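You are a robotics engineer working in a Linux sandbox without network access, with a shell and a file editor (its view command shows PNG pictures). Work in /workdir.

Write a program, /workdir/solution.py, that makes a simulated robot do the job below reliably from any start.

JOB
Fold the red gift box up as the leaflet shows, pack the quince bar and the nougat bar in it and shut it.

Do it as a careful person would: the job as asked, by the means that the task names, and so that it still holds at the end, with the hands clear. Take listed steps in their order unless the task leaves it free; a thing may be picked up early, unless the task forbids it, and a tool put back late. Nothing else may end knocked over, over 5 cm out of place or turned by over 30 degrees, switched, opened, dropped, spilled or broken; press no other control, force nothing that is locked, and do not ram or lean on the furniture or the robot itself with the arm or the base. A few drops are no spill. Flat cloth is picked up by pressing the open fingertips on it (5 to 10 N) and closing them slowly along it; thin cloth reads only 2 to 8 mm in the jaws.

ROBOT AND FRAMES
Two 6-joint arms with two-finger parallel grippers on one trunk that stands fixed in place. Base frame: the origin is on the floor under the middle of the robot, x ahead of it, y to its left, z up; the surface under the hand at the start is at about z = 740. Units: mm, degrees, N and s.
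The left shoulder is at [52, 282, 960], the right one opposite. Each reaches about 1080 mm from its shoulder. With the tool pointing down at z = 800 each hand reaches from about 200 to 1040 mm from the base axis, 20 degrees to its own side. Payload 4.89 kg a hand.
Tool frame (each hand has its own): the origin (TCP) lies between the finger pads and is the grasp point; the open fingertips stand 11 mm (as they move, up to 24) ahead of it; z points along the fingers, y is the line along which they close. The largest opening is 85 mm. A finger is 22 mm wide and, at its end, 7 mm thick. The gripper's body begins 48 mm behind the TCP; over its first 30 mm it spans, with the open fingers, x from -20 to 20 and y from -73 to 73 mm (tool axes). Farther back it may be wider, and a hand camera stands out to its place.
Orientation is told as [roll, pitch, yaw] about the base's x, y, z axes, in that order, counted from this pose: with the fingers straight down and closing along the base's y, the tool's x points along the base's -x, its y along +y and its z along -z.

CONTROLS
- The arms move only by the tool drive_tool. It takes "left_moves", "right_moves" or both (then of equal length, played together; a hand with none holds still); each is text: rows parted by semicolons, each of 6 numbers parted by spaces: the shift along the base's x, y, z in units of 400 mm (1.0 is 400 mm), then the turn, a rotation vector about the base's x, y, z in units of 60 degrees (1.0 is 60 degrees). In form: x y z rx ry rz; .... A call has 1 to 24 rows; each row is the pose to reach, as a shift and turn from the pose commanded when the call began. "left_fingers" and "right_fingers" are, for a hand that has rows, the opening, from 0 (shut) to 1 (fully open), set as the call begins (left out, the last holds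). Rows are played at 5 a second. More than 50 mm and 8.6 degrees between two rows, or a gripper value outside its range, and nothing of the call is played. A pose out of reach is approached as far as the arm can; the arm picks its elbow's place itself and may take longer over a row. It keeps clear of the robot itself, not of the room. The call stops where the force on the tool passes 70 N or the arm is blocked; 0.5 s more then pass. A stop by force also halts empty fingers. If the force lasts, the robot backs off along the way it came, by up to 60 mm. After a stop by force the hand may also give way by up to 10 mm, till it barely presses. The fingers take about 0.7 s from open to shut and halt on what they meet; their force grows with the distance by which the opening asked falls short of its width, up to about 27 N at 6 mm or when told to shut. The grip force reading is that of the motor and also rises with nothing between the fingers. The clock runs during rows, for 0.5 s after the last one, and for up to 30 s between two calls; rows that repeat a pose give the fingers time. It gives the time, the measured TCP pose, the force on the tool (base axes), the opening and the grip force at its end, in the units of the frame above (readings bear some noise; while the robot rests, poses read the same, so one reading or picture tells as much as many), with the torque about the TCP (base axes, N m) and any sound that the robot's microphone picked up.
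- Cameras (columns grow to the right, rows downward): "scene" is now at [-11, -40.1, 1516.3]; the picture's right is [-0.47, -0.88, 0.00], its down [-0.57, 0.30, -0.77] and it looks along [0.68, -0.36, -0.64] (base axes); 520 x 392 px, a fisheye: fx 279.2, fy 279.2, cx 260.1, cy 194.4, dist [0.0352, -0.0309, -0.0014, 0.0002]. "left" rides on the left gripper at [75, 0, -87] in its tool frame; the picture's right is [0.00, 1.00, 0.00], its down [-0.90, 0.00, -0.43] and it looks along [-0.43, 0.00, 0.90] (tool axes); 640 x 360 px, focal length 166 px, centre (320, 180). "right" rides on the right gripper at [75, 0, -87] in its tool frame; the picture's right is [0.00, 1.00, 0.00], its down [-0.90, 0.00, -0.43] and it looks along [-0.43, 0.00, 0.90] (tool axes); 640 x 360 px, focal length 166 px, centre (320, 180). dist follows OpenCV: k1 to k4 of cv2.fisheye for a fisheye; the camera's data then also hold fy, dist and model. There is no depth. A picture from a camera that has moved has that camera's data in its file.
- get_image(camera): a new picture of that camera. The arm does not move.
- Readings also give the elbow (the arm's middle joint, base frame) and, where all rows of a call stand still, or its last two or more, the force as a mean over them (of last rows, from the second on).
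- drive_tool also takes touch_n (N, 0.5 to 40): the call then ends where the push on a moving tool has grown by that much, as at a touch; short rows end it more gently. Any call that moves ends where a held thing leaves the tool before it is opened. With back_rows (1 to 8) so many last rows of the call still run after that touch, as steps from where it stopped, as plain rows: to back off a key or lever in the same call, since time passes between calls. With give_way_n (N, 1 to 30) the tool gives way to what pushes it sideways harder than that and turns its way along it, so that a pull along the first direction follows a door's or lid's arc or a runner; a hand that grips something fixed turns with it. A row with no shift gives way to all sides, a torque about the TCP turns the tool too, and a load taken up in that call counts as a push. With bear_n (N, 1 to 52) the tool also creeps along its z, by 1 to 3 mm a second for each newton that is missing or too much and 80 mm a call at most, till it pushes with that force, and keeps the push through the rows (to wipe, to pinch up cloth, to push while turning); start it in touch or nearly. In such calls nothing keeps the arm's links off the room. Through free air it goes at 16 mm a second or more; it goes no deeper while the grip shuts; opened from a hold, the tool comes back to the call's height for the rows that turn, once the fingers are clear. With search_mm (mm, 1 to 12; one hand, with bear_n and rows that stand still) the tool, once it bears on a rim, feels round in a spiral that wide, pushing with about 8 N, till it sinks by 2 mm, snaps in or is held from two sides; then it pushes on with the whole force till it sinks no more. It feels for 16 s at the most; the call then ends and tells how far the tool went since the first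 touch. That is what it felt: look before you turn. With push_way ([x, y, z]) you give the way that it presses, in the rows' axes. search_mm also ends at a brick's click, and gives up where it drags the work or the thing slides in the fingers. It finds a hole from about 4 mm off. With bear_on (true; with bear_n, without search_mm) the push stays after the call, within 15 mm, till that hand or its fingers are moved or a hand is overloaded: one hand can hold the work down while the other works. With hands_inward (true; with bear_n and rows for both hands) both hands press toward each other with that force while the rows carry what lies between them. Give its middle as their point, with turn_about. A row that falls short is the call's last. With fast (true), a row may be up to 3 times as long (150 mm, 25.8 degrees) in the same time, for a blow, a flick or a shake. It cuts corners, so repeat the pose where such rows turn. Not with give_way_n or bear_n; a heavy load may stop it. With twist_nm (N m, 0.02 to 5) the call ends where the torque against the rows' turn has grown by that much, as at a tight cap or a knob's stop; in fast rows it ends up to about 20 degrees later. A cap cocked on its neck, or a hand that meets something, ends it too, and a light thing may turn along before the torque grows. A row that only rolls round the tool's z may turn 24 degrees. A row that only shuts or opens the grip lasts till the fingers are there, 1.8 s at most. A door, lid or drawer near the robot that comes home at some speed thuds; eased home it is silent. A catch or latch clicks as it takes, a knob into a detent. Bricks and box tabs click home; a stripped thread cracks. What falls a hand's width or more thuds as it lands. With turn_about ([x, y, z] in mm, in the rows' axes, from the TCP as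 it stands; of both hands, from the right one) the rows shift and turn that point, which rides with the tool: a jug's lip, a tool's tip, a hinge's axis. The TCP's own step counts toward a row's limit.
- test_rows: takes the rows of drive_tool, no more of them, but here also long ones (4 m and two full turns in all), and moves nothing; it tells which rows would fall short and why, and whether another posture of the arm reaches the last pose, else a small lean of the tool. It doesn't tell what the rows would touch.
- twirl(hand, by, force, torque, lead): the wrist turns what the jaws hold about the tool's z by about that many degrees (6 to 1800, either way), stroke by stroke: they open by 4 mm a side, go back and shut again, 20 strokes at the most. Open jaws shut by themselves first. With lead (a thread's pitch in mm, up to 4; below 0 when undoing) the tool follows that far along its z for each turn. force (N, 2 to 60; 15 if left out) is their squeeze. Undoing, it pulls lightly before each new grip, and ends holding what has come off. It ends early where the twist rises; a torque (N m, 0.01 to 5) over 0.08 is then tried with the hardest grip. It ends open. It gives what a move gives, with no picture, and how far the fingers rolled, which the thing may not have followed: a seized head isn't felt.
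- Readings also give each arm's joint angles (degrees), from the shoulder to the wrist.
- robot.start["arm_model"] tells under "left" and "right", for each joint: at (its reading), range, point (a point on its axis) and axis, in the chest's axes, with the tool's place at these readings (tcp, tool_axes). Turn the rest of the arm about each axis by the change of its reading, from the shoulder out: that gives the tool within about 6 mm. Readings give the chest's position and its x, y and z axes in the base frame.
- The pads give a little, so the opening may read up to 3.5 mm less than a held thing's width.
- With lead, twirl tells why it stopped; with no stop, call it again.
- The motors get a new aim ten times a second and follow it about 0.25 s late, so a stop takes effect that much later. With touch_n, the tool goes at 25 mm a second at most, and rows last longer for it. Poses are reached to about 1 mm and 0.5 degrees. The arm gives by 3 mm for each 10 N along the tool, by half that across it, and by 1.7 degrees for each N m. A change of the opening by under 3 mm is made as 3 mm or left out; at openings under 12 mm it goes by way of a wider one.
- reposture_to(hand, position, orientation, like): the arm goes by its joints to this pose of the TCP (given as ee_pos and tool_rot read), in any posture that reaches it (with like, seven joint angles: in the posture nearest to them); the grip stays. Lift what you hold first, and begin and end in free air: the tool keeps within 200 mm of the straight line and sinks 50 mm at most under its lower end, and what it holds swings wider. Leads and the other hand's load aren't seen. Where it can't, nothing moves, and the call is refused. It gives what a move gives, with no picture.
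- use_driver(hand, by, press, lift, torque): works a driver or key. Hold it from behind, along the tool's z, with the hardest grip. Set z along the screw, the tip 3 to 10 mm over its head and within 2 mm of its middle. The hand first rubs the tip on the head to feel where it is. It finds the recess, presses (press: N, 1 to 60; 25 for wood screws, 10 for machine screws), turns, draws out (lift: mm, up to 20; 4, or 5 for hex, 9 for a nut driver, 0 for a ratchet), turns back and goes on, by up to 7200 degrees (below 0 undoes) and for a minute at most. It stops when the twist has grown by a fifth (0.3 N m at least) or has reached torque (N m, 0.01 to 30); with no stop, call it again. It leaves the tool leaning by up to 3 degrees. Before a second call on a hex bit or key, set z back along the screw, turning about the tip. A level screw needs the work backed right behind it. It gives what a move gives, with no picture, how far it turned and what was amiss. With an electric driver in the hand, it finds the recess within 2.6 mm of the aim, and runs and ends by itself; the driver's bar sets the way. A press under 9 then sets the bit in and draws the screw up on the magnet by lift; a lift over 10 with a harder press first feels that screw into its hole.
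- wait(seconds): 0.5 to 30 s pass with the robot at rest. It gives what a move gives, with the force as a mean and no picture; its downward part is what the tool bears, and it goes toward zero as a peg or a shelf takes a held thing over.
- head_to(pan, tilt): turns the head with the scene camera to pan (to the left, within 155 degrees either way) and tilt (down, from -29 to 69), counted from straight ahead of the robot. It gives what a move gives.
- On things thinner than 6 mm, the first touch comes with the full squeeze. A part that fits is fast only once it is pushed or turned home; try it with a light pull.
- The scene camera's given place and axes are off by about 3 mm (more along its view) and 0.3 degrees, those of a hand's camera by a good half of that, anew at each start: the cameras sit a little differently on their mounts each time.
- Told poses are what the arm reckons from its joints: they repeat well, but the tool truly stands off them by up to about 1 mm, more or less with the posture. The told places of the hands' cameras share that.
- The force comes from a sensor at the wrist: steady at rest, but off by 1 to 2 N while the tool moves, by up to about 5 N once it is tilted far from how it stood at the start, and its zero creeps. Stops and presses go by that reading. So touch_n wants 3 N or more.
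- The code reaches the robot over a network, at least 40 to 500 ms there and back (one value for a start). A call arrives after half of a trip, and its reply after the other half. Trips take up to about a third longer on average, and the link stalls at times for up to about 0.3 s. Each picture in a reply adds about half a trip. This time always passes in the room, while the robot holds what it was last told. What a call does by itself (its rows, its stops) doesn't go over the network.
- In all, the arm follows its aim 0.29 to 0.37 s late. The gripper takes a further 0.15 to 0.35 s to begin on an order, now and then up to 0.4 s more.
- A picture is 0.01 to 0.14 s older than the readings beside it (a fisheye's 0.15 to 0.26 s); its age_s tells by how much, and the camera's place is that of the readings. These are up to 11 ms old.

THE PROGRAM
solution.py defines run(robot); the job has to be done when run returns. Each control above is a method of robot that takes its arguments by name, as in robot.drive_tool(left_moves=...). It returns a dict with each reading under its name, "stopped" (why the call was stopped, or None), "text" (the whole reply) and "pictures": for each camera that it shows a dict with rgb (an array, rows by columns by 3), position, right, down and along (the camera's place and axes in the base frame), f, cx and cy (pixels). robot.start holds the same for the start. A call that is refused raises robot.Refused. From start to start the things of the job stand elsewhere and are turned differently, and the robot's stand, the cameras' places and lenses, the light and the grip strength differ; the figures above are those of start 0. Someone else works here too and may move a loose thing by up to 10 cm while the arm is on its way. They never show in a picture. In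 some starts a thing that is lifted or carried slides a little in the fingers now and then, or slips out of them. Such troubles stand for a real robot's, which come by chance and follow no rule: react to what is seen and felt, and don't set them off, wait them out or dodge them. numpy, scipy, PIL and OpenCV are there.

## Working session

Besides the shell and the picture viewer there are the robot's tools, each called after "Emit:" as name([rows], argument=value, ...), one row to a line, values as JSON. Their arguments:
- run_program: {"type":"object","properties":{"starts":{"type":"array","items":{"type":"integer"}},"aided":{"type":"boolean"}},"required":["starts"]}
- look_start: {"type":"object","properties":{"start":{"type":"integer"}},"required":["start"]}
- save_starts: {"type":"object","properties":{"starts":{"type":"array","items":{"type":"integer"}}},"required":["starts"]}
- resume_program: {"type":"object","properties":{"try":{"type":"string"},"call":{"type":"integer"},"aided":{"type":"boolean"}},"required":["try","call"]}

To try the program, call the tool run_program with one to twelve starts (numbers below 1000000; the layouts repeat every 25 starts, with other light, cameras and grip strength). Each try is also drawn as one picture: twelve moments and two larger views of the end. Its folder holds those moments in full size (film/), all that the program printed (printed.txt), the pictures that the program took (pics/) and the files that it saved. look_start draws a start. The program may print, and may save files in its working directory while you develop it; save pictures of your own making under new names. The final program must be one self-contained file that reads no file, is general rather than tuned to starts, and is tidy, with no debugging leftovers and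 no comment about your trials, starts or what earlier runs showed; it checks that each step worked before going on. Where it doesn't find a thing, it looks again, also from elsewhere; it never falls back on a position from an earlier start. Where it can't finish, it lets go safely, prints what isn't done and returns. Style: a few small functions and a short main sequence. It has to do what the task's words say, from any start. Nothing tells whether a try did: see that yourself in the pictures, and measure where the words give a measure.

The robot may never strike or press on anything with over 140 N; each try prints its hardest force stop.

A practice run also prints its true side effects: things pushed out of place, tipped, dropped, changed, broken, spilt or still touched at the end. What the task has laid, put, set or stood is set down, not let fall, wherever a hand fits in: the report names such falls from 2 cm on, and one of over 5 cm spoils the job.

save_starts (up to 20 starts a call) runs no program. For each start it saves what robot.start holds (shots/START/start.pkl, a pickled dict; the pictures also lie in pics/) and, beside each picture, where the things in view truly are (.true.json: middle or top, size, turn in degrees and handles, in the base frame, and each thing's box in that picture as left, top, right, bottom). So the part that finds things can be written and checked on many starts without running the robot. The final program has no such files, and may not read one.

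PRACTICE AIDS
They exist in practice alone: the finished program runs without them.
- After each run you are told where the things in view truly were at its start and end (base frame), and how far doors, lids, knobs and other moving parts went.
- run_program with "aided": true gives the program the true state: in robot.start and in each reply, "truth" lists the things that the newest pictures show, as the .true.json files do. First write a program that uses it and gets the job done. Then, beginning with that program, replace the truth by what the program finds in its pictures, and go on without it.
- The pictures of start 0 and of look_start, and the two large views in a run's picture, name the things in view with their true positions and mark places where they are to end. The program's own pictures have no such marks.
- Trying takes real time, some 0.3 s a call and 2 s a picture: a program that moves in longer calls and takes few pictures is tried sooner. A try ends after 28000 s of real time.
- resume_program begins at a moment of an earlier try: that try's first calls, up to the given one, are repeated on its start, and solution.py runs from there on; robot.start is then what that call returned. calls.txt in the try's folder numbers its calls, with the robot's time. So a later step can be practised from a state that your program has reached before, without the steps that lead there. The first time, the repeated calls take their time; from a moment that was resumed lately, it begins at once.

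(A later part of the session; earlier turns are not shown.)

```bash
cd /workdir; for s in 108 110; do grep "^    r\|plan_stroke" runs/058_start$s/log.txt | tr -s ' ' | sed 's/np.float64//g'; done; cat e10.py
```

```text
 plan_stroke [704. 182. -92.] front wing
 r0 L [ 8. -0. 12.] R [-3. 3. 6.] gap 3.0 z [(4.3), (3.4)]
 r4 L [ 3. 6. 12.] R [-3. -0. 6.] gap -0.9 z [(4.1), (3.3)]
 r8 L [ 2. 6. 12.] R [-4. 0. 5.] gap -0.6 z [(4.4), (3.1)]
 r12 L [ 3. 6. 11.] R [-3. -1. 6.] gap -0.9 z [(4.6), (3.3)]
 r16 L [ 3. 7. 12.] R [-4. 1. 5.] gap -1.0 z [(4.5), (3.3)]
 r20 L [ 3. 7. 12.] R [-4. -1. 6.] gap -0.8 z [(4.2), (3.3)]
 r24 L [ 3. 7. 12.] R [-4. 0. 6.] gap -1.1 z [(4.2), (3.3)]
 r28 L [ 3. 6. 11.] R [-4. -0. 6.] gap -0.1 z [(4.4), (3.2)]
 r32 L [ 5. 7. 12.] R [-4. -0. 7.] gap -0.8 z [(4.3), (3.1)]
 r36 L [ 4. 6. 12.] R [-4. 1. 6.] gap -0.8 z [(4.2), (3.1)]
 plan_stroke [ 700. 66. -137.] wing front
 r0 L [ 4. -3. 8.] R [-2. 6. 9.] gap 4.1 z [(3.9), (3.9)]
 r4 L [-3. -0. 7.] R [-5. 1. 8.] gap -0.5 z [(4.1), (4.0)]
 r8 L [-4. -1. 6.] R [-5. 1. 9.] gap 0.1 z [(4.0), (4.0)]
 r12 L [-4. -0. 7.] R [-4. 1. 8.] gap -0.6 z [(4.0), (3.9)]
 r16 L [-4. 1. 6.] R [-4. -0. 10.] gap -0.4 z [(4.0), (4.6)]
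 r20 L [-4. -0. 6.] R [-4. -0. 10.] gap 0.1 z [(3.9), (4.9)]
 r24 L [-4. -1. 7.] R [-5. 1. 10.] gap -0.1 z [(3.9), (4.9)]
 r28 L [-4. -0. 6.] R [-5. 2. 11.] gap 0.4 z [(3.9), (5.2)]
 r32 L [-4. 1. 7.] R [-5. 0. 11.] gap 0.2 z [(4.0), (5.5)]
 plan_stroke [ 732. 154. -135.] wing wing
 r0 L [ 3. -2. 6.] R [-6. 2. 9.] gap 3.2 z [(4.0), (4.1)]
 r4 L [-4. 0. 7.] R [-6. 1. 10.] gap -1.0 z [(4.1), (3.9)]
 r8 L [-4. -1. 6.] R [-6. 1. 10.] gap -0.2 z [(4.2), (3.8)]
 r12 L [-3. -1. 6.] R [-5. 0. 9.] gap -0.6 z [(4.2), (3.9)]
 r16 L [-3. -0. 6.] R [-5. 2. 9.] gap -0.8 z [(4.0), (3.9)]
 r20 L [-3. 1. 6.] R [-5. -0. 10.] gap -0.5 z [(4.0), (3.9)]
 r24 L [-4. 0. 7.] R [-4. 1. 9.] gap -0.7 z [(4.0), (4.3)]
_go=Arms.go
def go(self,paths,grip={},step=45,pause=0,touch=None):
    if not touch: return _go(self,paths,grip,step,pause)
    rows=rows_through(self.aim,paths,step); d=unit((rows[1][-1]-rows[1][0])[:3,3]); A=np.array([d,np.cross(Z,d),Z])
    def say(i): log('    r%d'%i,'L',np.round(A@self.reading['left_ft_force']),'R',np.round(A@self.reading['right_ft_force']),'gap %.1f'%(np.linalg.norm((self.measured(1)-self.measured(-1))[:3,3])-np.linalg.norm((self.aim[1]-self.aim[-1])[:3,3])),'z',[round(self.measured(s)[2,3]-self.aim[s][2,3],1) for s in(-1,1)])
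    say(0)
    for i in range(0,len(rows[1]),4):
        _go(self,{s:rows[s][i:i+4] for s in HANDS},{},step); say(i+4)
    STATE['n']=STATE.get('n',0)+1
    if STATE['n']>=(1 if abs(self.aim[1][1,3])>0 and STATE['one'] else 2): raise SystemExit
Arms.go=go
def run(robot):
    job=Job(Counting(robot)); survey(job); STATE['one']=job.place[1]>0
    try: slide_to_edge(job)
    except SystemExit: pass
```

```bash
cd /workdir; cat src/a_base.py src/b_arms.py
```

```text
"""Fold the flat gift box, pack the two bars in it and shut it.

Poses are 4x4 matrices. The box frame lies on the table under the middle of the box's base, with x along
the box and y towards the lid. Flaps that lie flat cannot be picked up, so the blank is first slid to the
table's edge, where the fingers get under it. Every crease is bent well past square because it springs back.
"""
from collections import namedtuple
from contextlib import suppress
from functools import partial, reduce
from itertools import product

import cv2
import numpy as np
from scipy import ndimage
from scipy.sparse.csgraph import dijkstra
from scipy.spatial.transform import Rotation

RIGHT, LEFT = 1, -1
HANDS = {RIGHT: 'right', LEFT: 'left'}
X, Y, Z = np.eye(3)
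TABLE = 740.0
CARD = 1.8


class Trouble(Exception):
    """A step could not be done."""


def check(condition, trouble):
    if not condition:
        raise Trouble(trouble)


# ---------------------------------------------------------------- geometry

def vec(*values):
    return np.array(values, float)


def sin(degrees):
    return np.sin(np.radians(degrees))


def cos(degrees):
    return np.cos(np.radians(degrees))


def unit(v):
    return v / np.linalg.norm(v, axis=-1, keepdims=True)


def wrap(degrees, period=360):
    return (degrees + period / 2) % period - period / 2


def turn(axis, degrees):
    return Rotation.from_rotvec(np.multiply.outer(np.radians(degrees), axis)).as_matrix()


def pose(axes, origin):
    matrix = np.zeros(np.shape(axes)[:-2] + (4, 4))
    matrix[..., :3, :3], matrix[..., :3, 3], matrix[..., 3, 3] = axes, origin, 1
    return matrix


def hinge(point, axis, degrees):
    axes = turn(axis, degrees)
    return pose(axes, point - axes @ point)


def frame(place):
    """The frame of a thing that stands on the table at (x, y, yaw); takes arrays of places too."""
    place = np.asarray(place, float)
    axes = turn(Z, place[..., 2].ravel()).reshape(place.shape[:-1] + (3, 3))
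    return pose(axes, place * (1, 1, 0) + TABLE * Z)


def apply(matrix, points):
    return points @ matrix[..., :3, :3].swapaxes(-1, -2) + matrix[..., None, :3, 3]


def shifted(matrix, shift):
    return pose(np.eye(3), shift) @ matrix


def drawn_back(matrix, distance):
    return shifted(matrix, -distance * matrix[:3, 2])


def grid(*ranges):
    return np.stack(np.meshgrid(*ranges, indexing='ij'), -1).reshape(-1, len(ranges))


def both_ways(span, step):
    count = int(span / step + .5)
    return step * np.arange(-count, count + 1)


# ---------------------------------------------------------------- the blank

def mirrored(corners, x=1, y=1):
    return np.array(corners, float) * (x, y)


def rectangle(x0, x1, y0, y1):
    return np.array([(x0, y0), (x1, y0), (x1, y1), (x0, y1)], float)


def blank_panels():
    """name: (parent, a point of the crease, its axis, corners in the flat blank)"""
    ear = [(88.3, 58.5), (139, 59.5), (140, 98.5), (116, 112.3), (88.3, 114)]
    wing = [(82.5, 119), (95, 121.5), (116, 139), (134.5, 165), (134.5, 202.5), (82.5, 220.5)]
    tuck = [(78.5, 225.5), (78.5, 257), (72, 273), (57, 279.5)]
    inner = [(155.5, -53.5), (215.5, -50.5), (215.5, 50.5), (155.5, 53.5)]
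    panels = {'base': (None, None, None, rectangle(-90.5, 90.5, -56, 56)),
              'front': ('base', -56 * Y, -X, rectangle(-88.3, 88.3, -116, -56)),
              'back': ('base', 56 * Y, X, rectangle(-88.3, 88.3, 56, 116)),
              'lid': ('back', 116 * Y, X, rectangle(-82.5, 82.5, 116, 225.5)),
              'tuck': ('lid', 225.5 * Y, X, np.vstack([tuck, mirrored(tuck[::-1], -1)]))}
    for s in HANDS:
        panels['front ear', s] = ('front', s * 88.3 * X, -s * Y, mirrored(ear, s, -1))
        panels['back ear', s] = ('back', s * 88.3 * X, -s * Y, mirrored(ear, s))
        panels['wing', s] = ('lid', s * 82.5 * X, -s * Y, mirrored(wing, s))
        panels['outer', s] = ('base', s * 90.5 * X, -s * Y, mirrored(rectangle(90.5, 153, -56, 56), s))
        panels['inner', s] = (('outer', s), s * 153 * X, -s * Y, mirrored(inner, s))
    return panels


PANELS = blank_panels()


def border(corners, height, spacing):
    """Points along a level polygon's edges, and their outward normals."""
    following = np.roll(corners, -1, axis=0)
    sense = np.sign(np.sum(corners[:, 0] * following[:, 1] - corners[:, 1] * following[:, 0]))
    points, normals = [], []
    for a, b in zip(corners, following):
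        count = max(1, round(np.linalg.norm(b - a) / spacing))
        points += [(*(a + (b - a) * (i + .5) / count), height) for i in range(count)]
        normals += [sense * np.cross(unit(vec(*(b - a), 0)), Z)] * count
    return np.array(points), np.array(normals)


def folding(name, folds):
    """Takes a panel from the flat blank to where it stands with the creases at these angles."""
    parent, point, axis, _ = PANELS[name]
    if parent is None:
        return np.eye(4)
    return folding(parent, folds) @ hinge(point + Z * CARD / 2, axis, folds.get(name, 0))


def moving_with(creases):
    """The panels that hang on these creases."""
    panels = list(creases)
    for name, (parent, *_) in PANELS.items():
        if parent in panels:
            panels.append(name)
    return panels


BORDERS = {name: border(panel[3], CARD / 2, 8) for name, panel in PANELS.items()}


def box_outline(folds, without=()):
    """Points along the panels' edges and their normals, with the creases at these angles."""
    matrices = {name: folding(name, folds) for name in PANELS if name not in without}
    return (np.vstack([apply(matrix, BORDERS[name][0]) for name, matrix in matrices.items()]),
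            np.vstack([BORDERS[name][1] @ matrix[:3, :3].T for name, matrix in matrices.items()]))


# ---------------------------------------------------------------- the arms

SHOULDER = vec(60, -420, 960)
JOINT_RANGES = np.array([(-170, 170), (-95, 112), (2, 164), (-66, 273), (12, 168), (-175, 175)])
HAND_BALLS = np.array([(0, 0, 10), (0, 45, -60), (0, -45, -60), (75, 0, -100), (0, 0, -105), (0, 0, -175)])
BALL_RADII = vec(14, 22, 22, 25, 44, 42, 44, 44, 44, 42, 42, 42, 50, 100, 60, 60)
BALL_MARGINS = vec(0, 0, 0, 0, 0, 9, 9, 9, 9, 9, 9, 9, 9, 17, 9, 9)

# Poses to pass for each hand, finger openings, mm per row, seconds to stay at the end, and a push in N that stops it.
Move = namedtuple('Move', 'paths grip step pause touch', defaults=({}, 45, 0, None))


def dot(a, b):
    return np.sum(a * b, -1)


def posture(side, tool):
    """Joint angles for tool poses, the reach to spare in mm, and the middles of balls that cover the arm."""
    flip = vec(1, side, 1)
    ahead, across = tool[..., :3, 2] * flip, tool[..., :3, 0] * flip
    wrist = tool[..., :3, 3] * flip - 242 * ahead - SHOULDER
    radius = np.maximum(np.hypot(wrist[..., 0], wrist[..., 1]), 134)
    q1 = np.arctan2(wrist[..., 1], wrist[..., 0]) - np.arcsin(134 / radius)
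    out = np.cos(q1)[..., None] * X + np.sin(q1)[..., None] * Y
    normal = np.cross(Z, out)
    link = unit(np.cross(ahead, normal))
    bend = wrist - 100 * link
    end = bend - 134 * normal
    length = np.linalg.norm(end, axis=-1)
    q3 = np.arccos(np.clip((length ** 2 - 425 ** 2 - 392 ** 2) / (2 * 425 * 392), -1, 1))
    q2 = np.arctan2(dot(end, out), end[..., 2]) - np.arctan2(392 * np.sin(q3), 425 + 392 * np.cos(q3))
    q4 = q2 + q3 + np.pi / 2 - np.arctan2(dot(link, out), link[..., 2])
    q6 = np.arctan2(-dot(across, np.cross(ahead, link)), -dot(across, link))
    elbow = 425 * (np.sin(q2)[..., None] * out + np.cos(q2)[..., None] * Z)
    upper_arm = [share * elbow + 138 * normal for share in (.92, .6, .35)]
    forearm = [end + share * (elbow - end) for share in (0, .15, .3, .5, 1)]
    balls = np.stack([wrist, bend, *forearm, *upper_arm], -2)
    joints = np.degrees(np.stack([q1, q2, q3, q4, np.arccos(dot(ahead, normal)), q6], -1))
    spare = np.minimum(812 - length, np.hypot(end[..., 0], end[..., 1]) - 145)
    return joints, spare, np.concatenate([apply(tool, HAND_BALLS), (balls + SHOULDER) * flip], -2)


def between(side, start, end, shares):
    """Poses on the straight way; the hand rolls the way round that its last joint allows."""
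    swing = Rotation.from_matrix(end[:3, :3] @ start[:3, :3].T).as_rotvec(degrees=True)

    def straight(t):
        return pose(turn(swing, t) @ start[:3, :3], start[:3, 3] + np.outer(t, end[:3, 3] - start[:3, 3]))

    roll = posture(side, straight(np.linspace(0, 1, 13)))[0][:, 5]
    unwind = side * (roll[-1] - np.unwrap(roll, period=360)[-1])
    return straight(shares) @ pose(turn(Z, unwind * shares), 0)


def rows_through(starts, paths, step, twist=8):
    """Rows for both hands, in step with each other, that lead through the poses of their paths."""
    count = max(map(len, paths.values()), default=1)
    stops = {s: [starts[s], *paths.get(s, [])] for s in HANDS}
    stops = {s: stops[s] + stops[s][-1:] * (count + 1 - len(stops[s])) for s in HANDS}
    rows = {s: [] for s in HANDS}
    for i in range(count):
        needed = 1
        for s in HANDS:
            way = between(s, *stops[s][i:i + 2], np.linspace(0, 1, 9))
            swing = Rotation.from_matrix(way[1:, :3, :3] @ way[:-1, :3, :3].swapaxes(1, 2)).magnitude().max()
            needed = max(needed, np.linalg.norm(way[-1, :3, 3] - way[0, :3, 3]) / step, 8 * np.degrees(swing) / twist)
        for s in HANDS:
            rows[s] += list(between(s, *stops[s][i:i + 2], np.linspace(0, 1, int(needed + .999) + 1)[1:]))
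    return rows


class Arms:
    """Drives both hands to absolute poses."""

    def __init__(self, robot):
        self.robot, self.reading, self.clicks = robot, robot.start, 0
        self.told = self.aim = self.let_go = None
        self.gains = {camera: white_balance(picture) for camera, picture in robot.start['pictures'].items()}
        self.take_bearings()

    def take_bearings(self):
        """Counts further moves from where the hands are."""
        self.told = self.aim = self.let_go = {s: self.measured(s) for s in HANDS}

    def measured(self, side):
        axes = Rotation.from_euler('xyz', self.reading[HANDS[side] + '_tool_rot'], degrees=True).as_matrix()
        return pose(axes * (-1, 1, -1), self.reading[HANDS[side] + '_ee_pos'])

    def width(self, side):
        return self.reading[HANDS[side] + '_gripper_width']

    def pictures(self, *cameras):
        taken = {camera: self.robot.get_image(camera=camera)['pictures'][camera] for camera in cameras}
        return [{**picture, 'rgb': picture['rgb'] * self.gains[camera]} for camera, picture in taken.items()]

    def play(self, moves, base=np.eye(4)):
        for move in moves:
            self.go({s: [base @ p for p in path] for s, path in move.paths.items()}, *move[1:])

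    def go(self, paths, grip={}, step=45, pause=0, touch=None):
        order = {HANDS[s] + '_fingers': width / 85 for s, width in grip.items()}
        rows = rows_through(self.aim, paths, step)
        rows = {s: rows[s] + rows[s][-1:] * round(pause * 5) for s in HANDS}
        for _ in range(len(rows[LEFT]) // 20 + 6):
            rows = rows_through(self.told, rows, 49, 8.5)
            done = self.send({s: rows[s][:20] for s in HANDS}, {**order, 'touch_n': touch} if touch else order)
            rows, order = {s: rows[s][done:] for s in HANDS}, {}
            if not rows[LEFT]:
                return
        raise Trouble('the hands kept stopping')

    def send(self, rows, order):
        """Plays one call's rows and returns how many of them are done."""
        for s, hand in HANDS.items():
            poses, told = np.array(rows[s]), self.told[s]
            turns = Rotation.from_matrix(poses[:, :3, :3] @ told[:3, :3].T).as_rotvec(degrees=True)
            table = np.hstack([(poses[:, :3, 3] - told[:3, 3]) / 400, turns / 60])
            order[hand + '_moves'] = ';'.join(' '.join(f'{v:.5f}' for v in row) for row in table)
        self.reading = self.robot.drive_tool(**order)
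        text, stopped = self.reading['text'], self.reading['stopped']
        if 'would meet' in text and not stopped:
            stopped = 'an arm was in its own way'
        self.clicks += text.count('click')
        self.aim = {s: rows[s][-1] for s in HANDS}
        self.told = {s: self.measured(s) if stopped or f'{hand} hand out of reach' in text else self.aim[s]
                     for s, hand in HANDS.items()}
        if stopped and 'left the tool' in text:
            self.let_go = self.told
            return int(text.split('in row ')[1].split()[0]) - 1
        if stopped or any(np.linalg.norm((self.told[s] - self.aim[s])[:3, 3]) > 20 for s in HANDS):
            self.aim = dict(self.told)
            raise Trouble(stopped or 'a pose was out of reach')
        return len(rows[LEFT])
```

```bash
cd /workdir; cat src/c_vision.py src/d_room.py
```

```text
# ---------------------------------------------------------------- seeing

def sample(picture, image, points):
    """The image's values where these points show in the picture; NaN where they do not."""
    axes = np.array([picture['right'], picture['down'], picture['along']])
    x, y, z = np.moveaxis((points - picture['position']) @ axes.T, -1, 0)
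    if picture.get('model') == 'fisheye':
        radius = np.hypot(x, y) + 1e-9
        angle = np.minimum(np.arctan2(radius, z), 1.4)
        scale = angle * np.polyval([*picture['dist'][::-1], 1], angle ** 2) / radius
    else:
        scale = 1 / np.maximum(z, 1e-3)
    row = picture['cy'] + picture.get('fy', picture['f']) * y * scale - .5
    column = picture['cx'] + picture['f'] * x * scale - .5
    return ndimage.map_coordinates(image, [row, column], order=1, cval=np.nan)


def white_balance(picture):
    """Factors for red, green and blue that bring the palest things in view to an ordinary warm white."""
    pixels = picture['rgb'].reshape(-1, 3) + 1.
    white = np.median(pixels[pixels[:, 2] >= np.percentile(pixels[:, 2], 80)], 0)
    return np.clip(white / white[1], (.94, 1, .8), (1.1, 1, .93)) * white[1] / white


def tinted(pictures, tint, greyness=.4):
    """Each picture with how much of a tint its pixels have; the black grippers are left unknown."""
    views = []
    for picture in pictures:
        rgb = cv2.GaussianBlur(picture['rgb'].astype(np.float32), (0, 0), .8)
        light = rgb.max(axis=2)
        image = tint(*np.moveaxis(rgb, 2, 0) / (light + 10))
        image[(light < .22 * np.percentile(light, 85)) & (np.ptp(rgb, axis=2) < greyness * (light + 10))] = np.nan
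        views.append((picture, image))
    return views


def red(r, g, b):
    return np.clip((r - g - np.maximum(g - b, 0)) / .4, 0, 1)


def yellow(r, g, b):
    return np.clip((np.minimum(r, g * 1.2) - b - .15) / .45, 0, 1)


def green(r, g, b):
    return np.clip((g - r) / .35, 0, 1)


def greenish(r, g, b):
    return g / (r + .02)


def pale(r, g, b):
    return np.clip((b - .3) / .4, 0, 1)


def contrast(views, outline, frames, depth):
    """For each frame, by how much the tint falls across the outline, as a mean over its points."""
    points, normals = outline
    reach = normals * depth * np.resize([1, .35, .7], len(points))[:, None]
    inside, outside = apply(frames, points - reach), apply(frames, points + reach)
    return sum(np.nan_to_num(sample(*view, inside) - sample(*view, outside)).mean(-1) for view in views)


def fit(views, outline, guess, span, swing, step, leads=1):
    """The place (x, y, yaw) round the guess where the outline fits best, and its contrast there."""
    per_mm = 45 / np.linalg.norm(outline[0][:, :2], axis=1).max()
    places = guess + grid(both_ways(span, step), both_ways(span, step), both_ways(swing, step * per_mm))
    some = tuple(part[::4 if step > 6 else 1] for part in outline)
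    scores = np.concatenate([contrast(views, some, frame(chunk), max(4, 1.3 * step))
                             for chunk in np.array_split(places, len(places) // 2000 + 1)])
    if step < .6:
        return places[scores.argmax()], scores.max()
    fits = []
    for _ in range(leads):
        lead = places[scores.argmax()]
        fits.append(fit(views, outline, lead, 1.3 * step, 1.3 * step * per_mm, step / 3))
        scores[np.linalg.norm((places - lead) / (1, 1, per_mm), axis=1) < 3 * step] = -1
    return max(fits, key=lambda found: found[1])


Bar = namedtuple('Bar', 'name length width height tint slot')
BARS = Bar('quince bar', 95, 40, 18, yellow, -27), Bar('nougat bar', 90, 36, 17, green, 30)
BOARD = 8


def bar_outline(bar, floor):
    """The bar's upper and lower edges, and those of its white label."""
    corners = rectangle(-.5, .5, -.5, .5) * (bar.length, bar.width)
    label = border(corners * (.6, .8), floor + bar.height, 3)
    parts = border(corners, floor + bar.height, 6), border(corners, floor, 6), (label[0], -label[1])
    return tuple(map(np.vstack, zip(*parts)))


EDGE = np.outer(both_ways(330, 10), X), np.tile(-Y, (67, 1))


def find_edge(picture, box):
    """The table's edge between the robot and the box, as a place with y pointing onto the table."""
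    yaws, distances = grid(np.arange(-160, -20, 1.), np.arange(-30, 400, 5.)).T
    places = np.stack([box[0] + distances * sin(yaws), box[1] - distances * cos(yaws), yaws], -1)
    return refind_edge(picture, box, places[contrast(tinted([picture], pale), EDGE, frame(places), 10).argmax()])


def refind_edge(picture, box, edge):
    """The same close to a known edge."""
    along = frame(edge)[:3, 0]
    return fit(tinted([picture], pale), EDGE, edge + along * ((box - edge) @ along), 12, 1.5, 3)

# ---------------------------------------------------------------- the room

class Room:
    """The table top and what else stands on it, from one picture, as maps of distances."""
    CELL, CORNER, SHAPE = 10, vec(100, -800), (130, 160)
    LOW, TALL = 28, 280

    def __init__(self, picture, box, edge, bars):
        cells = self.CORNER + self.CELL * grid(*map(np.arange, self.SHAPE)).reshape(*self.SHAPE, 2)
        points = np.dstack([cells, np.full(self.SHAPE, TABLE)])
        hue, card = (sample(*tinted([picture], tint)[0], points) for tint in (greenish, red))
        beyond = apply(np.linalg.inv(frame(edge)), points)[..., 1] > 0
        round_blank = self.hull((apply(frame(box), box_outline({})[0])[:, :2] - self.CORNER) / self.CELL)
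        blank = ndimage.binary_dilation(ndimage.binary_dilation(round_blank) & (card > .4))
        near = ndimage.binary_dilation(round_blank, iterations=8) & ~round_blank & beyond
        bare = (np.abs(hue / np.nanmedian(hue[near]) - 1.04) < .1) & beyond
        patches = ndimage.label(ndimage.binary_opening(bare, iterations=2))[0]
        top = self.hull(np.argwhere(np.isin(patches, patches[near & (patches > 0)]) | blank & beyond))
        things = ndimage.binary_erosion(top, iterations=2) & ~bare & ~blank
        things = ndimage.binary_opening(things, np.ones((3, 3)))
        board = np.linalg.norm(cells - np.mean(bars, 0)[:2], axis=-1) < 150
        under_bars = np.any([np.linalg.norm(cells - bar[:2], axis=-1) < 45 for bar in bars], 0)
        masks = {'low': self.hull(np.argwhere(things & board | under_bars)), 'tall': things & ~board,
                 'rim': beyond & ~top}
        self.maps = {name: self.distances(mask) for name, mask in masks.items()}
        self.edge = edge

    def hull(self, cells):
        check(len(cells), 'the table is not to be made out')
        corners = cv2.convexHull(np.round(cells[:, ::-1]).astype(np.int32))
        return cv2.fillConvexPoly(np.zeros(self.SHAPE, np.uint8), corners, 1) > 0

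    def distances(self, mask):
        mask[0, 0] = True
        return self.CELL * np.where(mask, .5 - ndimage.distance_transform_edt(mask),
                                    ndimage.distance_transform_edt(~mask) - .5)

    def distance(self, name, points):
        cells = np.moveaxis((points[..., :2] - self.CORNER) / self.CELL, -1, 0)
        return ndimage.map_coordinates(self.maps[name], cells, order=1, mode='nearest')

    def inland(self, points):
        """How far points lie inside the table's edges."""
        edge = frame(self.edge)
        return np.minimum((points - edge[:3, 3]) @ edge[:3, 1], self.distance('rim', points))

    def gap(self, points):
        """How far points are from the other things on the table."""
        height = points[..., 2] - TABLE
        return np.minimum(np.maximum(self.distance('low', points), height - self.LOW),
                          np.maximum(self.distance('tall', points), height - self.TALL))

    def leeway(self, tools, box=None):
        """The least room in mm that the hands have at these poses: in reach, joints and clearance.

        Where a box's frame is given, the arms also have to clear its upright lid.
        """
        rooms, balls = [], []
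        for side, poses in tools.items():
            joints, spare, middles = posture(side, poses)
            travel = np.ptp(JOINT_RANGES, axis=1) / 2 - np.abs(wrap(joints - JOINT_RANGES.mean(1)))
            over_table = np.maximum(middles[..., 2] - TABLE, -self.inland(middles))
            rooms += [spare, 3 * travel.min(-1), (self.gap(middles) - BALL_RADII).min(-1),
                      (over_table - BALL_RADII)[..., 4:].min(-1)]
            if box is not None:
                off_lid = np.maximum(np.abs(apply(np.linalg.inv(box), middles) - 56 * Y) - (110, 10, 224), 0)
                rooms.append((np.linalg.norm(off_lid, axis=-1) - BALL_RADII)[..., 6:].min(-1))
            balls.append(middles.astype(np.float32))
        if len(balls) == 2:
            apart = np.linalg.norm(balls[0][..., :, None, :] - balls[1][..., None, :, :], axis=-1)
            radii = BALL_RADII + BALL_MARGINS
            rooms.append((apart - radii - radii[:, None]).min((-1, -2)))
        return np.min(rooms, 0)

    def leeway_for(self, moves, places):
        """For each place of the box, the least room that the hands have in these moves."""
        stops = [{s: watch(s) for s in HANDS}]
        for move in moves:
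            for i in range(max(map(len, move.paths.values()), default=0)):
                stop = {**stops[-1], **{s: path[min(i, len(path) - 1)] for s, path in move.paths.items()}}
                if any(np.abs(stop[s] - stops[-1][s]).max() > 80 for s in HANDS):
                    halfway = {s: (stop[s] + stops[-1][s]) / 2 for s in HANDS}
                    stops.append({s: pose(pointing(m[:3, 2], stop[s][:3, 0]), m[:3, 3]) for s, m in halfway.items()})
                stops.append(stop)
        tools = {s: np.array([stop[s] for stop in stops]) for s in HANDS}
        return np.array([self.leeway({s: box @ tools[s] for s in HANDS}, box).min() for box in frame(places)])
```

```bash
cd /workdir; cat src/e_moves.py src/f_plan.py
```

```text
# ---------------------------------------------------------------- motions, in the box frame

def tip(width):
    """How far the fingertips stand ahead of the grasp point at this opening."""
    return np.interp(width, [0, 25, 40, 55, 70, 85], [24, 24, 22.6, 20.1, 16.4, 11])


def pointing(ahead, camera):
    """Axes of a hand whose fingers point ahead, with its camera to the given side."""
    ahead = unit(ahead)
    across = unit(camera - ahead * (camera @ ahead))
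    return np.array([across, np.cross(ahead, across), ahead]).T


def lean(x, y, camera):
    """Axes of a hand that points down and leans by x and y per unit of height."""
    return pointing(-vec(x, y, 1), camera)


def tool(point, axes, pad=(0, 0, 24)):
    """The pose that puts a point of the hand, by default its shut fingertips, at the point."""
    return pose(axes, vec(*point) - axes @ vec(*pad))


def touching(point, normal, axes, width=0):
    """The pose in which the foremost corner of the fingertips touches a face near the point."""
    return tool(point + normal * (np.abs(normal @ axes) @ (11, 7 + width / 2, 0)), axes, (0, 0, tip(width)))


def watch(side):
    """Where a hand waits, with the whole box in its camera's view."""
    return pose(lean(side * .43, -.38, vec(side * .75, -.66, 0)), (side * 114, -100, 202))


def home(side, *via):
    return Move({side: [*via, watch(side)]})


def aside(side):
    return shifted(watch(side), (side * 110, 40, 10))


SEATS = {'wing': (120.5, 122, 15, 4.5), 'back': (152.5, 64.5, 11, 11),
         'front': (152.5, -64.5, 11, -11), 'lid': (94.5, 228.5, 11, 11)}
SEAT_PAIRS = [('wing', 'wing'), ('wing', 'front'), ('front', 'wing'), ('back', 'front'), ('front', 'back'),
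              ('lid', 'front'), ('front', 'lid')]
SEAT_LEANS = (0, 0), (.45, 0), (-.45, 0), (0, .45), (0, -.45)
CAGES = [{RIGHT: (right, way, way * a, slope), LEFT: (left, -way, -way * b, slope)}
         for slope, (right, left), way, a, b in product(SEAT_LEANS, SEAT_PAIRS, (1, -1), (1, -1), (1, -1))]


def seat_pose(seat, height, out=0):
    """A shut finger that stands in, or a little out of, an inner corner of the blank's outline."""
    name, end, camera, slope = seat
    x, y, out_x, out_y = SEATS[name]
    return touching(vec(end * (x + out * out_x), y + out * out_y, height), Z, lean(*slope, camera * X))


def behind_back(angle, yaw=0, gap=0, base=np.eye(4), side=RIGHT):
    """The fingertips behind the back wall, which stands at this angle to the table.

    Where the box's yaw turns a low wall away from the robot, the hand comes more from the side to reach it.
    """
    away = np.interp(yaw, [-135, -90], [0, 1]) * np.interp(angle, [52, 72], [1, 0])
    slope = np.interp(angle, [45, 50, 60, 70, 90], [2.1, 1.8, 1.4, 1.15, 1]) * (1 - .2 * away)
    axes, normal = lean(side * (1.15 + away), slope, Z) @ turn(Z, -side * 15), vec(0, -sin(angle), cos(angle))
    foot = base[:3] @ (side * np.interp(angle, [55, 80], [79, 72]), 56, 1, 1)
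    return tool(foot + 49 * vec(0, cos(angle), sin(angle)) - (1 + gap) * normal, axes,
                (11 * np.sign(axes[:, 0] @ normal), 7 * np.sign(axes[:, 1] @ normal), 24))


def way_behind(angle, yaw=0, base=np.eye(4), side=RIGHT):
    """From the waiting place round the wing to behind the back wall."""
    near = behind_back(angle, yaw, 9, base, side)
    beside = shifted(near, (side * 110, 5, 15))
    return [tool((side * 200, 20, 160), lean(side, .4, vec(side * .3, -1, 1))), beside, near]


def raise_back(yaw, edge):
    """The open left hand rocks the blank on the table's edge, so that the right gets behind the back wall."""
    def rocked(angle):
        return edge @ hinge(0 * X, X, angle) @ np.linalg.inv(edge)

    def clamp(angle, height):
        return rocked(angle) @ tool((30, -58, height), lean(0, 0, -X), (0, 0, tip(85)))

    entry, shares = way_behind(39, yaw, rocked(37)), np.linspace(0, 1, 10)
    yield Move({RIGHT: entry[:1]}, {RIGHT: 0, LEFT: 85})
    yield Move({LEFT: [clamp(0, 60), clamp(0, 8)]})
    yield Move({LEFT: [clamp(0, -1.5)]}, step=4)
    yield Move({LEFT: [clamp(45 * t, -1.5 - 3 * t) for t in shares[1:]]}, pause=.2)
    yield Move({RIGHT: entry[1:]})
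    yield Move({LEFT: [clamp(45 * (1 - t), -4.5 - 2 * t) for t in shares],
                RIGHT: [behind_back(45 + 25 * t, yaw, 0, rocked(41 * (1 - t))) for t in shares]})
    yield Move({RIGHT: [behind_back(angle, yaw) for angle in (80, 90, 100, 113)]}, pause=10)
    yield Move({RIGHT: [behind_back(angle, yaw) for angle in (95, 80, 68, 56)] + way_behind(56, yaw)[::-1]})
    yield Move({LEFT: [clamp(0, 10)]}, step=10)
    yield home(LEFT, clamp(0, 70))
    yield home(RIGHT)


def crease_back(yaw, now, end):
    """The left fingertips hold the base down, from so low that the lid passes over them."""
    def on_base(height):
        return tool((35, -15, height), lean(0, -2.3, -Y), (11, 0, 24))

    entry = way_behind(now, yaw)
    yield Move({RIGHT: entry[:1]}, {LEFT: 0, RIGHT: 0})
    yield Move({LEFT: [on_base(70), on_base(9)]})
    yield Move({LEFT: [on_base(-4.5)]}, step=5)
    yield Move({RIGHT: entry[1:]})
    yield Move({RIGHT: [behind_back(angle, yaw) for angle in np.linspace(now, end, 10)]}, pause=15)
    yield Move({RIGHT: [behind_back(angle, yaw) for angle in np.linspace(end, 88, 6)] + way_behind(85, yaw)[::-1]})
    yield home(LEFT, on_base(70))
    yield home(RIGHT)


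def under_front(angle, radius=50):
    point = 62, -56 - radius * cos(angle) - sin(angle), 1 + radius * sin(angle) - cos(angle)
    return tool(point, lean(-.4, -1.19, -Y), (-11, 0, 24))


def crease_front(now, end):
    """The right fingertips hold a side wall down; the left lift the front wall from below the table's edge."""
    def on_strip(height):
        return tool((138, 20, height), lean(.5, 0, X), (11, 0, 24))

    yield Move({RIGHT: [on_strip(70), on_strip(9)]}, {RIGHT: 0})
    yield Move({RIGHT: [on_strip(-7)]}, step=5)
    yield Move({LEFT: [under_front(50, 130), under_front(20, 85), under_front(now - 9, 82)]}, {LEFT: 0})
    yield Move({LEFT: [under_front(now - 12)]}, step=15)
    yield Move({LEFT: [under_front(angle) for angle in np.linspace(now, end, 11)]}, pause=15)
    yield home(LEFT, *[under_front(angle) for angle in np.linspace(end, 60, 6)], under_front(50, 110))
    yield home(RIGHT, on_strip(70))


def on_wall(side, x=46):
    """The fingers astride the front wall, by which a hand holds the box."""
    return tool((side * x, -56, 33), lean(side * .5, 0, side * X))


def way_to_wall(grip):
    return [shifted(drawn_back(grip, 52), -25 * Y), drawn_back(grip, 48)]


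def take_wall(side, grip):
    yield Move({side: [*way_to_wall(grip), grip], -side: [aside(-side)]}, {side: 45})
    yield Move({}, {side: 0}, pause=.6)


def leave_wall(side, grip):
    yield Move({}, {side: 45}, pause=.4)
    yield home(side, *way_to_wall(grip)[::-1])


EAR_PATHS = {1: np.array([(-45, 48, 1.1, 0), (0, 44, 1.1, -.1), (45, 40, .9, -.35), (90, 36, .5, -.42), (145, 36, .2, -.45)]),
             -1: np.array([(-45, 45, .3, -.3), (20, 40, .3, -.1), (90, 36, .2, 0), (145, 38, .1, 0)])}


def fold_ear(side, wall, end):
    """A shut finger sweeps an ear of the back wall (1) or of the front wall (-1) round into the box."""
    def at(angle, height=14, out=0):
        radius, x, y = (np.interp(angle, EAR_PATHS[wall][:, 0], column) for column in EAR_PATHS[wall][:, 1:].T)
        point = side * (88.3 + (radius + out) * cos(angle)), wall * (56 - (radius + out) * sin(angle)), height
        return tool(point, lean(side * x, y, -Y))

    approach = [at(15, 110, 55), at(-45, 70, 35)] if wall > 0 else [at(-45, 90)]
    yield Move({side: approach + [at(-45)]}, {side: 0})
    yield Move({side: [at(angle) for angle in np.linspace(-45, end, 12)]}, pause=1)
    yield Move({side: [at(angle) for angle in np.linspace(end, 50, 6)] + [at(45, 85, 15)]})


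def view_ears(side):
    return Move({side: [tool((side * 200, 70, 110), lean(side, -.1, -Y))]}, pause=.2)


def right_back(side):
    """Brings the back wall upright again; when it leans back, its ears keep the side walls from closing."""
    yield Move({side: way_behind(72, side=side)}, {side: 0})
    yield Move({side: [behind_back(angle, side=side) for angle in (80, 90, 97)]}, step=15, pause=2)
    yield home(side, *way_behind(82, side=side)[::-1])


def at_side(side, x, z, slope, width=0):
    """The inner fingertip at x and z beside or over a side wall."""
    axes = lean(side * slope, 0, -Y)
    return tool((side * x, -12, z), axes, (0, -width / 2 * np.sign(axes[0, 1] * side), tip(width)))


def raise_side(side):
    """The holding hand tips the box so that a finger gets under the side wall and raises it."""
    def rolled(angle):
        return hinge(-side * 92 * X, Y, -side * angle) @ on_wall(-side)

    at = partial(at_side, side)
    arc = [at(90.5 + r * cos(a), r * sin(a), slope)
           for r, a, slope in ((100, 32, .8), (97, 50, .75), (95, 65, .65), (95, 78, .5))]
    yield Move({side: [at(232, 100, .5)]}, {side: 0})
    yield Move({side: [at(232, 70, .55), at(228, 30, .6)], -side: [rolled(7), rolled(14)]})
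    yield Move({side: [at(188, 24, .75), *arc], -side: [rolled(14), rolled(4), rolled(0)]}, step=25)
    yield Move({side: [at(110, 95, .36, 50)]}, {side: 50}, pause=.4)
    yield Move({side: [at(85, 100, .36, 50), at(62, 92, .36, 50), at(50, 68, .36, 50)]}, step=20)


def catch_side(side):
    """Gets astride a side wall that has sprung half open, and stands it up."""
    at = partial(at_side, side)
    yield Move({side: [at(130, 150, 1, 85), at(75, 94, 1, 85)]}, {side: 85})
    yield Move({side: [at(34, 104, 1, 85)]}, step=15)
    yield Move({side: [at(58, 80, 1, 50)]}, {side: 50}, pause=.4)
    yield Move({side: [at(50, 68, .5, 50)]}, step=15)


def tuck_side(side):
    """Turns the inner wall down over the ears."""
    yield Move({side: [at_side(side, 50, 45, .3, 50), at_side(side, 53, 28, .1, 50)]}, step=20)
    yield Move({side: [at_side(side, 70, 22, 0, 28)]}, {side: 28}, pause=.4)


def squeeze_side(side):
    """Squeezes the inner wall against the outer one and draws it down, its tabs into their slots."""
    yield Move({side: [at_side(side, 88.5, 22, 0)]}, {side: 28}, pause=.2)
    yield Move({}, {side: 0}, pause=1)
    yield Move({side: [at_side(side, 88.5, 11, 0)]}, step=4, pause=.4)


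def ease_side(side):
    """Eases the foot of the inner wall outwards with one finger, so that tabs that stand on the base sink in."""
    yield Move({}, {side: 28}, pause=.4)
    yield Move({side: [at_side(side, 80, 11, 0, 28)]})
    yield Move({side: [at_side(side, 91, 8, 0, 28)]}, step=1, pause=4)
    yield Move({side: [at_side(side, 80, 8, 0, 28)]}, step=.5)


def above_side(side):
    yield Move({}, {side: 28}, pause=.4)
    yield Move({side: [at_side(side, 88.5, 90, 0)]})


def press_side(side, depth):
    """Presses on the top of a side wall to drive its tabs home."""
    yield Move({}, {side: 0}, pause=.4)
    yield Move({side: [at_side(side, 88, 68, 0)]})
    yield Move({side: [at_side(side, 88, 62 - depth, 0)]}, step=4, pause=.6)
    yield Move({side: [at_side(side, 88, 90, 0)]}, step=15)


GRIP_HEIGHT, CARRY_HEIGHT = 6, 82


def over_bar(bar, height, ahead=0):
    """The fingers round a bar that lies along x, their tips at this height."""
    return tool((ahead, 0, height), lean(-.2, 0, -X), (0, 0, tip(bar.width)))


def over_slot(bar, height, ahead=0):
    """The same where the bar is to lie, across the box."""
    return pose(turn(Z, 90), (bar.slot, 2, 0)) @ over_bar(bar, height, ahead)


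def gate(height):
    """A pose beside the box, by which the right hand gets round the open lid."""
    return tool((220, -60, height), lean(0, -.2, -Y))


def take_bar(bar, floor):
    yield Move({RIGHT: [over_bar(bar, 40)]}, {RIGHT: bar.width + 18})
    yield Move({RIGHT: [over_bar(bar, floor + GRIP_HEIGHT)]}, step=8, pause=.2)
    yield Move({}, {RIGHT: bar.width - 8}, pause=.6)
    yield Move({RIGHT: [over_bar(bar, CARRY_HEIGHT)]}, step=15)


def set_bar_down(bar, floor):
    yield Move({RIGHT: [over_bar(bar, CARRY_HEIGHT), over_bar(bar, 30)]}, step=20)
    yield Move({RIGHT: [over_bar(bar, floor + GRIP_HEIGHT)]}, step=6, pause=.2)


def bring_bar(bar):
    yield Move({RIGHT: [gate(CARRY_HEIGHT), over_slot(bar, CARRY_HEIGHT, -15), over_slot(bar, CARRY_HEIGHT)]}, step=35)


def put_bar(bar):
    yield Move({RIGHT: [over_slot(bar, CARRY_HEIGHT), over_slot(bar, 24)]}, step=5, touch=10)
    yield Move({RIGHT: [over_slot(bar, CARD + GRIP_HEIGHT)]}, step=6, pause=.2)
    yield Move({}, {RIGHT: bar.width + 6}, pause=.4)
    yield Move({RIGHT: [over_slot(bar, 60), over_slot(bar, 110, -20)]}, step=30)


def fold_tuck(side, end=116):
    def at(angle, x=63):
        axes = turn(X, angle) @ pointing(-side * X, Z)
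        return tool(vec(side * x, 56, 170.5) + turn(X, angle) @ (38 * Z), axes)

    yield Move({side: [at(0, 135), at(0)]}, {side: 50})
    yield Move({}, {side: 0}, pause=.6)
    yield Move({side: [at(angle) for angle in np.linspace(0, end, 7)]}, pause=.2)
    yield Move({side: [at(90), at(62)]})
    yield Move({}, {side: 25}, pause=.4)
    yield Move({side: [at(62, 160)]})


def fold_wing(side):
    """One finger turns the wing in, and then both squeeze it flat against the lid."""
    def at(x, y, width=55):
        return tool((side * x, y + width / 2, 112), lean(side * 1.43, 0, side * X), (0, 0, tip(width)))

    yield Move({side: [at(175, 30), at(165, 84), at(120, 84)]}, {side: 55})
    yield Move({side: [at(120, 62), at(112, 40), at(98, 28), at(78, 24), at(54, 28)]}, step=20)
    yield Move({side: [at(54, 54.5, 0)]}, {side: 0}, pause=.8)
    yield Move({}, {side: 55}, pause=.4)
    yield home(side, at(80, 26), at(140, 26))


def over_lid(y, z, tilt):
    """The open left hand, leaning back, with its rear fingertip at y and z and its front one on the lid."""
    axes = turn(X, -tilt) @ lean(0, 0, -X)
    return tool((0, y, z), axes, (0, 42.5 * np.sign(axes[1, 1]), tip(85)))


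def shut_lid():
    """The left hand pushes the lid down and backs the box; the right stops it in front, then steers the tuck in.

    The tuck is bent no further than it has to be, since its spring against the front wall keeps the lid shut.
    """
    def on_tuck(lid, angle, radius=36):
        point = vec(0, 56, 61) + turn(X, lid) @ (109.5 * Z) + turn(X, lid + angle) @ (0, 1, radius)
        return touching(point, turn(X, lid + angle) @ Y, lean(0, -1.19, -Y), 50)

    def in_front(y, z):
        return touching(vec(0, y, z), -Y, lean(0, -1.19, -Y), 50)

    behind = over_lid(172, 130, 15)
    yield Move({LEFT: [shifted(behind, (-170, -120, 30)), shifted(behind, -130 * X), behind]}, {LEFT: 85, RIGHT: 50})
    yield Move({RIGHT: [in_front(-110, 75), in_front(-72, 40)]})
    yield Move({RIGHT: [in_front(-60, 40)]}, step=5)
    yield Move({LEFT: [over_lid(115, 92, 30), over_lid(72, 51, 45)]}, step=15)
    yield Move({LEFT: [over_lid(56, 50, 42)]}, step=5, pause=1)
    yield Move({RIGHT: [in_front(-112, 60), in_front(-112, 142), in_front(-75, 142)]}, step=20)
    yield Move({RIGHT: [on_tuck(53, angle) for angle in (60, 75, 90, 105, 118)]}, step=10)
    yield Move({LEFT: [over_lid(56, 50, tilt) for tilt in (36, 30, 26)],
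                RIGHT: [on_tuck(59.5, 118, 30), on_tuck(66, 114, 23), on_tuck(70, 106, 17)]}, step=4)
    yield Move({RIGHT: [in_front(-110, 110)]}, step=20)
    yield Move({LEFT: [over_lid(57, 50, tilt) for tilt in (21, 16, 10, 4)]}, step=4, pause=8)
    yield Move({LEFT: [over_lid(62, 56, 10), over_lid(66, 100, 10)]}, step=8)
    yield Move({s: [watch(s)] for s in HANDS})

# ---------------------------------------------------------------- where to work

INSET = 60
FOLDED_WALLS = {'front': 90, 'back': 90}
CAGE_POSES = {s: np.array([seat_pose(cage[s], 0, 1) for cage in CAGES]) for s in HANDS}


def apart(a, b):
    """How far two places are apart, in mm; a degree counts as three."""
    gap = np.subtract(a, b)
    return np.hypot(np.linalg.norm(gap[..., :2], axis=-1), 3 * wrap(gap[..., 2]))


def way(start, end):
    return np.linspace(start, (*end[:2], start[2] + wrap(end[2] - start[2])), 9)


def box_leeway(room, places, folds):
    """For each place, the room that the box has: to other things, and against tipping off the table."""
    frames = frame(places)
    gaps = room.gap(apply(frames, box_outline(folds)[0][::2])).min(-1)
    return np.minimum(gaps, room.inland(apply(frames, vec(0, 0 if folds else 55, 0)[None])[:, 0]) - 45)


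def can_slide(room, start, end, folds):
    leeway = box_leeway(room, way(start, end), folds)
    return leeway.min() >= min(8, leeway[0] - 3, leeway[-1] - 3)


def cage_leeway(room, places):
    """For each pair of finger seats and each place of the blank, the room that the hands have.

    Leaning fingers reach further but hold the blank less well, so they are made to count for little.
    """
    tools = {s: frame(places) @ CAGE_POSES[s][:, None] for s in HANDS}
    uncrossed = (tools[LEFT] - tools[RIGHT])[..., 1, 3] + 40
    leeway = np.min([room.leeway(tools), uncrossed, *(room.inland(tools[s][..., :3, 3]) - 10 for s in HANDS)], 0)
    return np.where(tools[LEFT][..., 2, 2] > -.99, np.minimum(leeway, 3), leeway)


def scatter_stops(room, start, goal):
    """Places for the blank round the straight way to the goal."""
    random, line = np.random.default_rng(), way(start, goal)
    stops = line[0] + random.random((1000, 1)) * (line[-1] - line[0]) + random.normal(0, (60, 60, 10), (1000, 3))
    return stops[box_leeway(room, stops, {}) > 8][:400]


def plan_stroke(room, start, goal, stops):
    """The first stop, and the finger seats for it, on the cheapest chain of straight slides to the goal."""
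    stops = np.vstack([start, goal, stops])
    at_stops = np.hstack([cage_leeway(room, some) for some in np.array_split(stops, len(stops) // 10 + 1)])
    leeway = reduce(np.maximum, (np.minimum.outer(row, row) for row in at_stops))
    lengths, seats = apart(stops[:, None], stops), {}
    for _ in range(1500):
        costs = np.where(leeway > 2, 1 + lengths / 300 + 8 / np.clip(leeway, 2, 25), 0)
        following = dijkstra(costs, indices=1, return_predecessors=True)[1]
        if following[0] < 0:
            break
        i = 0
        while (i, following[i]) in seats:
            i = following[i]
        if i == 1:
            return stops[following[0]], seats[0, following[0]]
        j = following[i]
        along = cage_leeway(room, way(stops[i], stops[j])).min(1) if can_slide(room, stops[i], stops[j], {}) else 0 * X
        leeway[i, j] = leeway[j, i] = along.max()
        seats[i, j] = CAGES[np.minimum(along, 20).argmax()]
    raise Trouble('the hands cannot slide the blank to the edge of the table')


def plan_station(room, box):
    """The place at the table's edge, with the front wall over it, that leaves the most room for both walls."""
    spots = apply(frame(room.edge), grid(both_ways(500, 10), [INSET], [0]))
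    places = spots * (1, 1, 0) + room.edge[2] * Z
    moves = [*raise_back(room.edge[2], pose(np.eye(3), -INSET * Y)), *crease_back(room.edge[2], 50, 152),
             *crease_front(0, 140), *take_wall(LEFT, on_wall(LEFT))]
    leeway = np.min([room.leeway_for(moves, places), box_leeway(room, places, {}) - 5,
                     [cage_leeway(room, place[None]).max() - 2 for place in places]], 0)
    return places[np.argmax(np.minimum(leeway, 24) - .02 * apart(places, box))]


def plan_bench(room, box, holding, moves):
    """The nearest place on the table with room for these moves, to which the holding hand can draw the box."""
    places = box + grid(both_ways(250, 25), both_ways(250, 25), both_ways(70, 10))
    places = places[(box_leeway(room, places, FOLDED_WALLS) > 15) & (room.inland(frame(places)[:, :3, 3]) > 95)]
    merit = np.minimum(room.leeway_for(moves, places), 25) - .03 * apart(places, box)
    for place in places[np.argsort(-merit)]:
        on_the_way = room.leeway_for(holding, way(box, place))
        if can_slide(room, box, place, FOLDED_WALLS) and on_the_way.min() > min(0, on_the_way[0] - 3):
            return place
    return box
```

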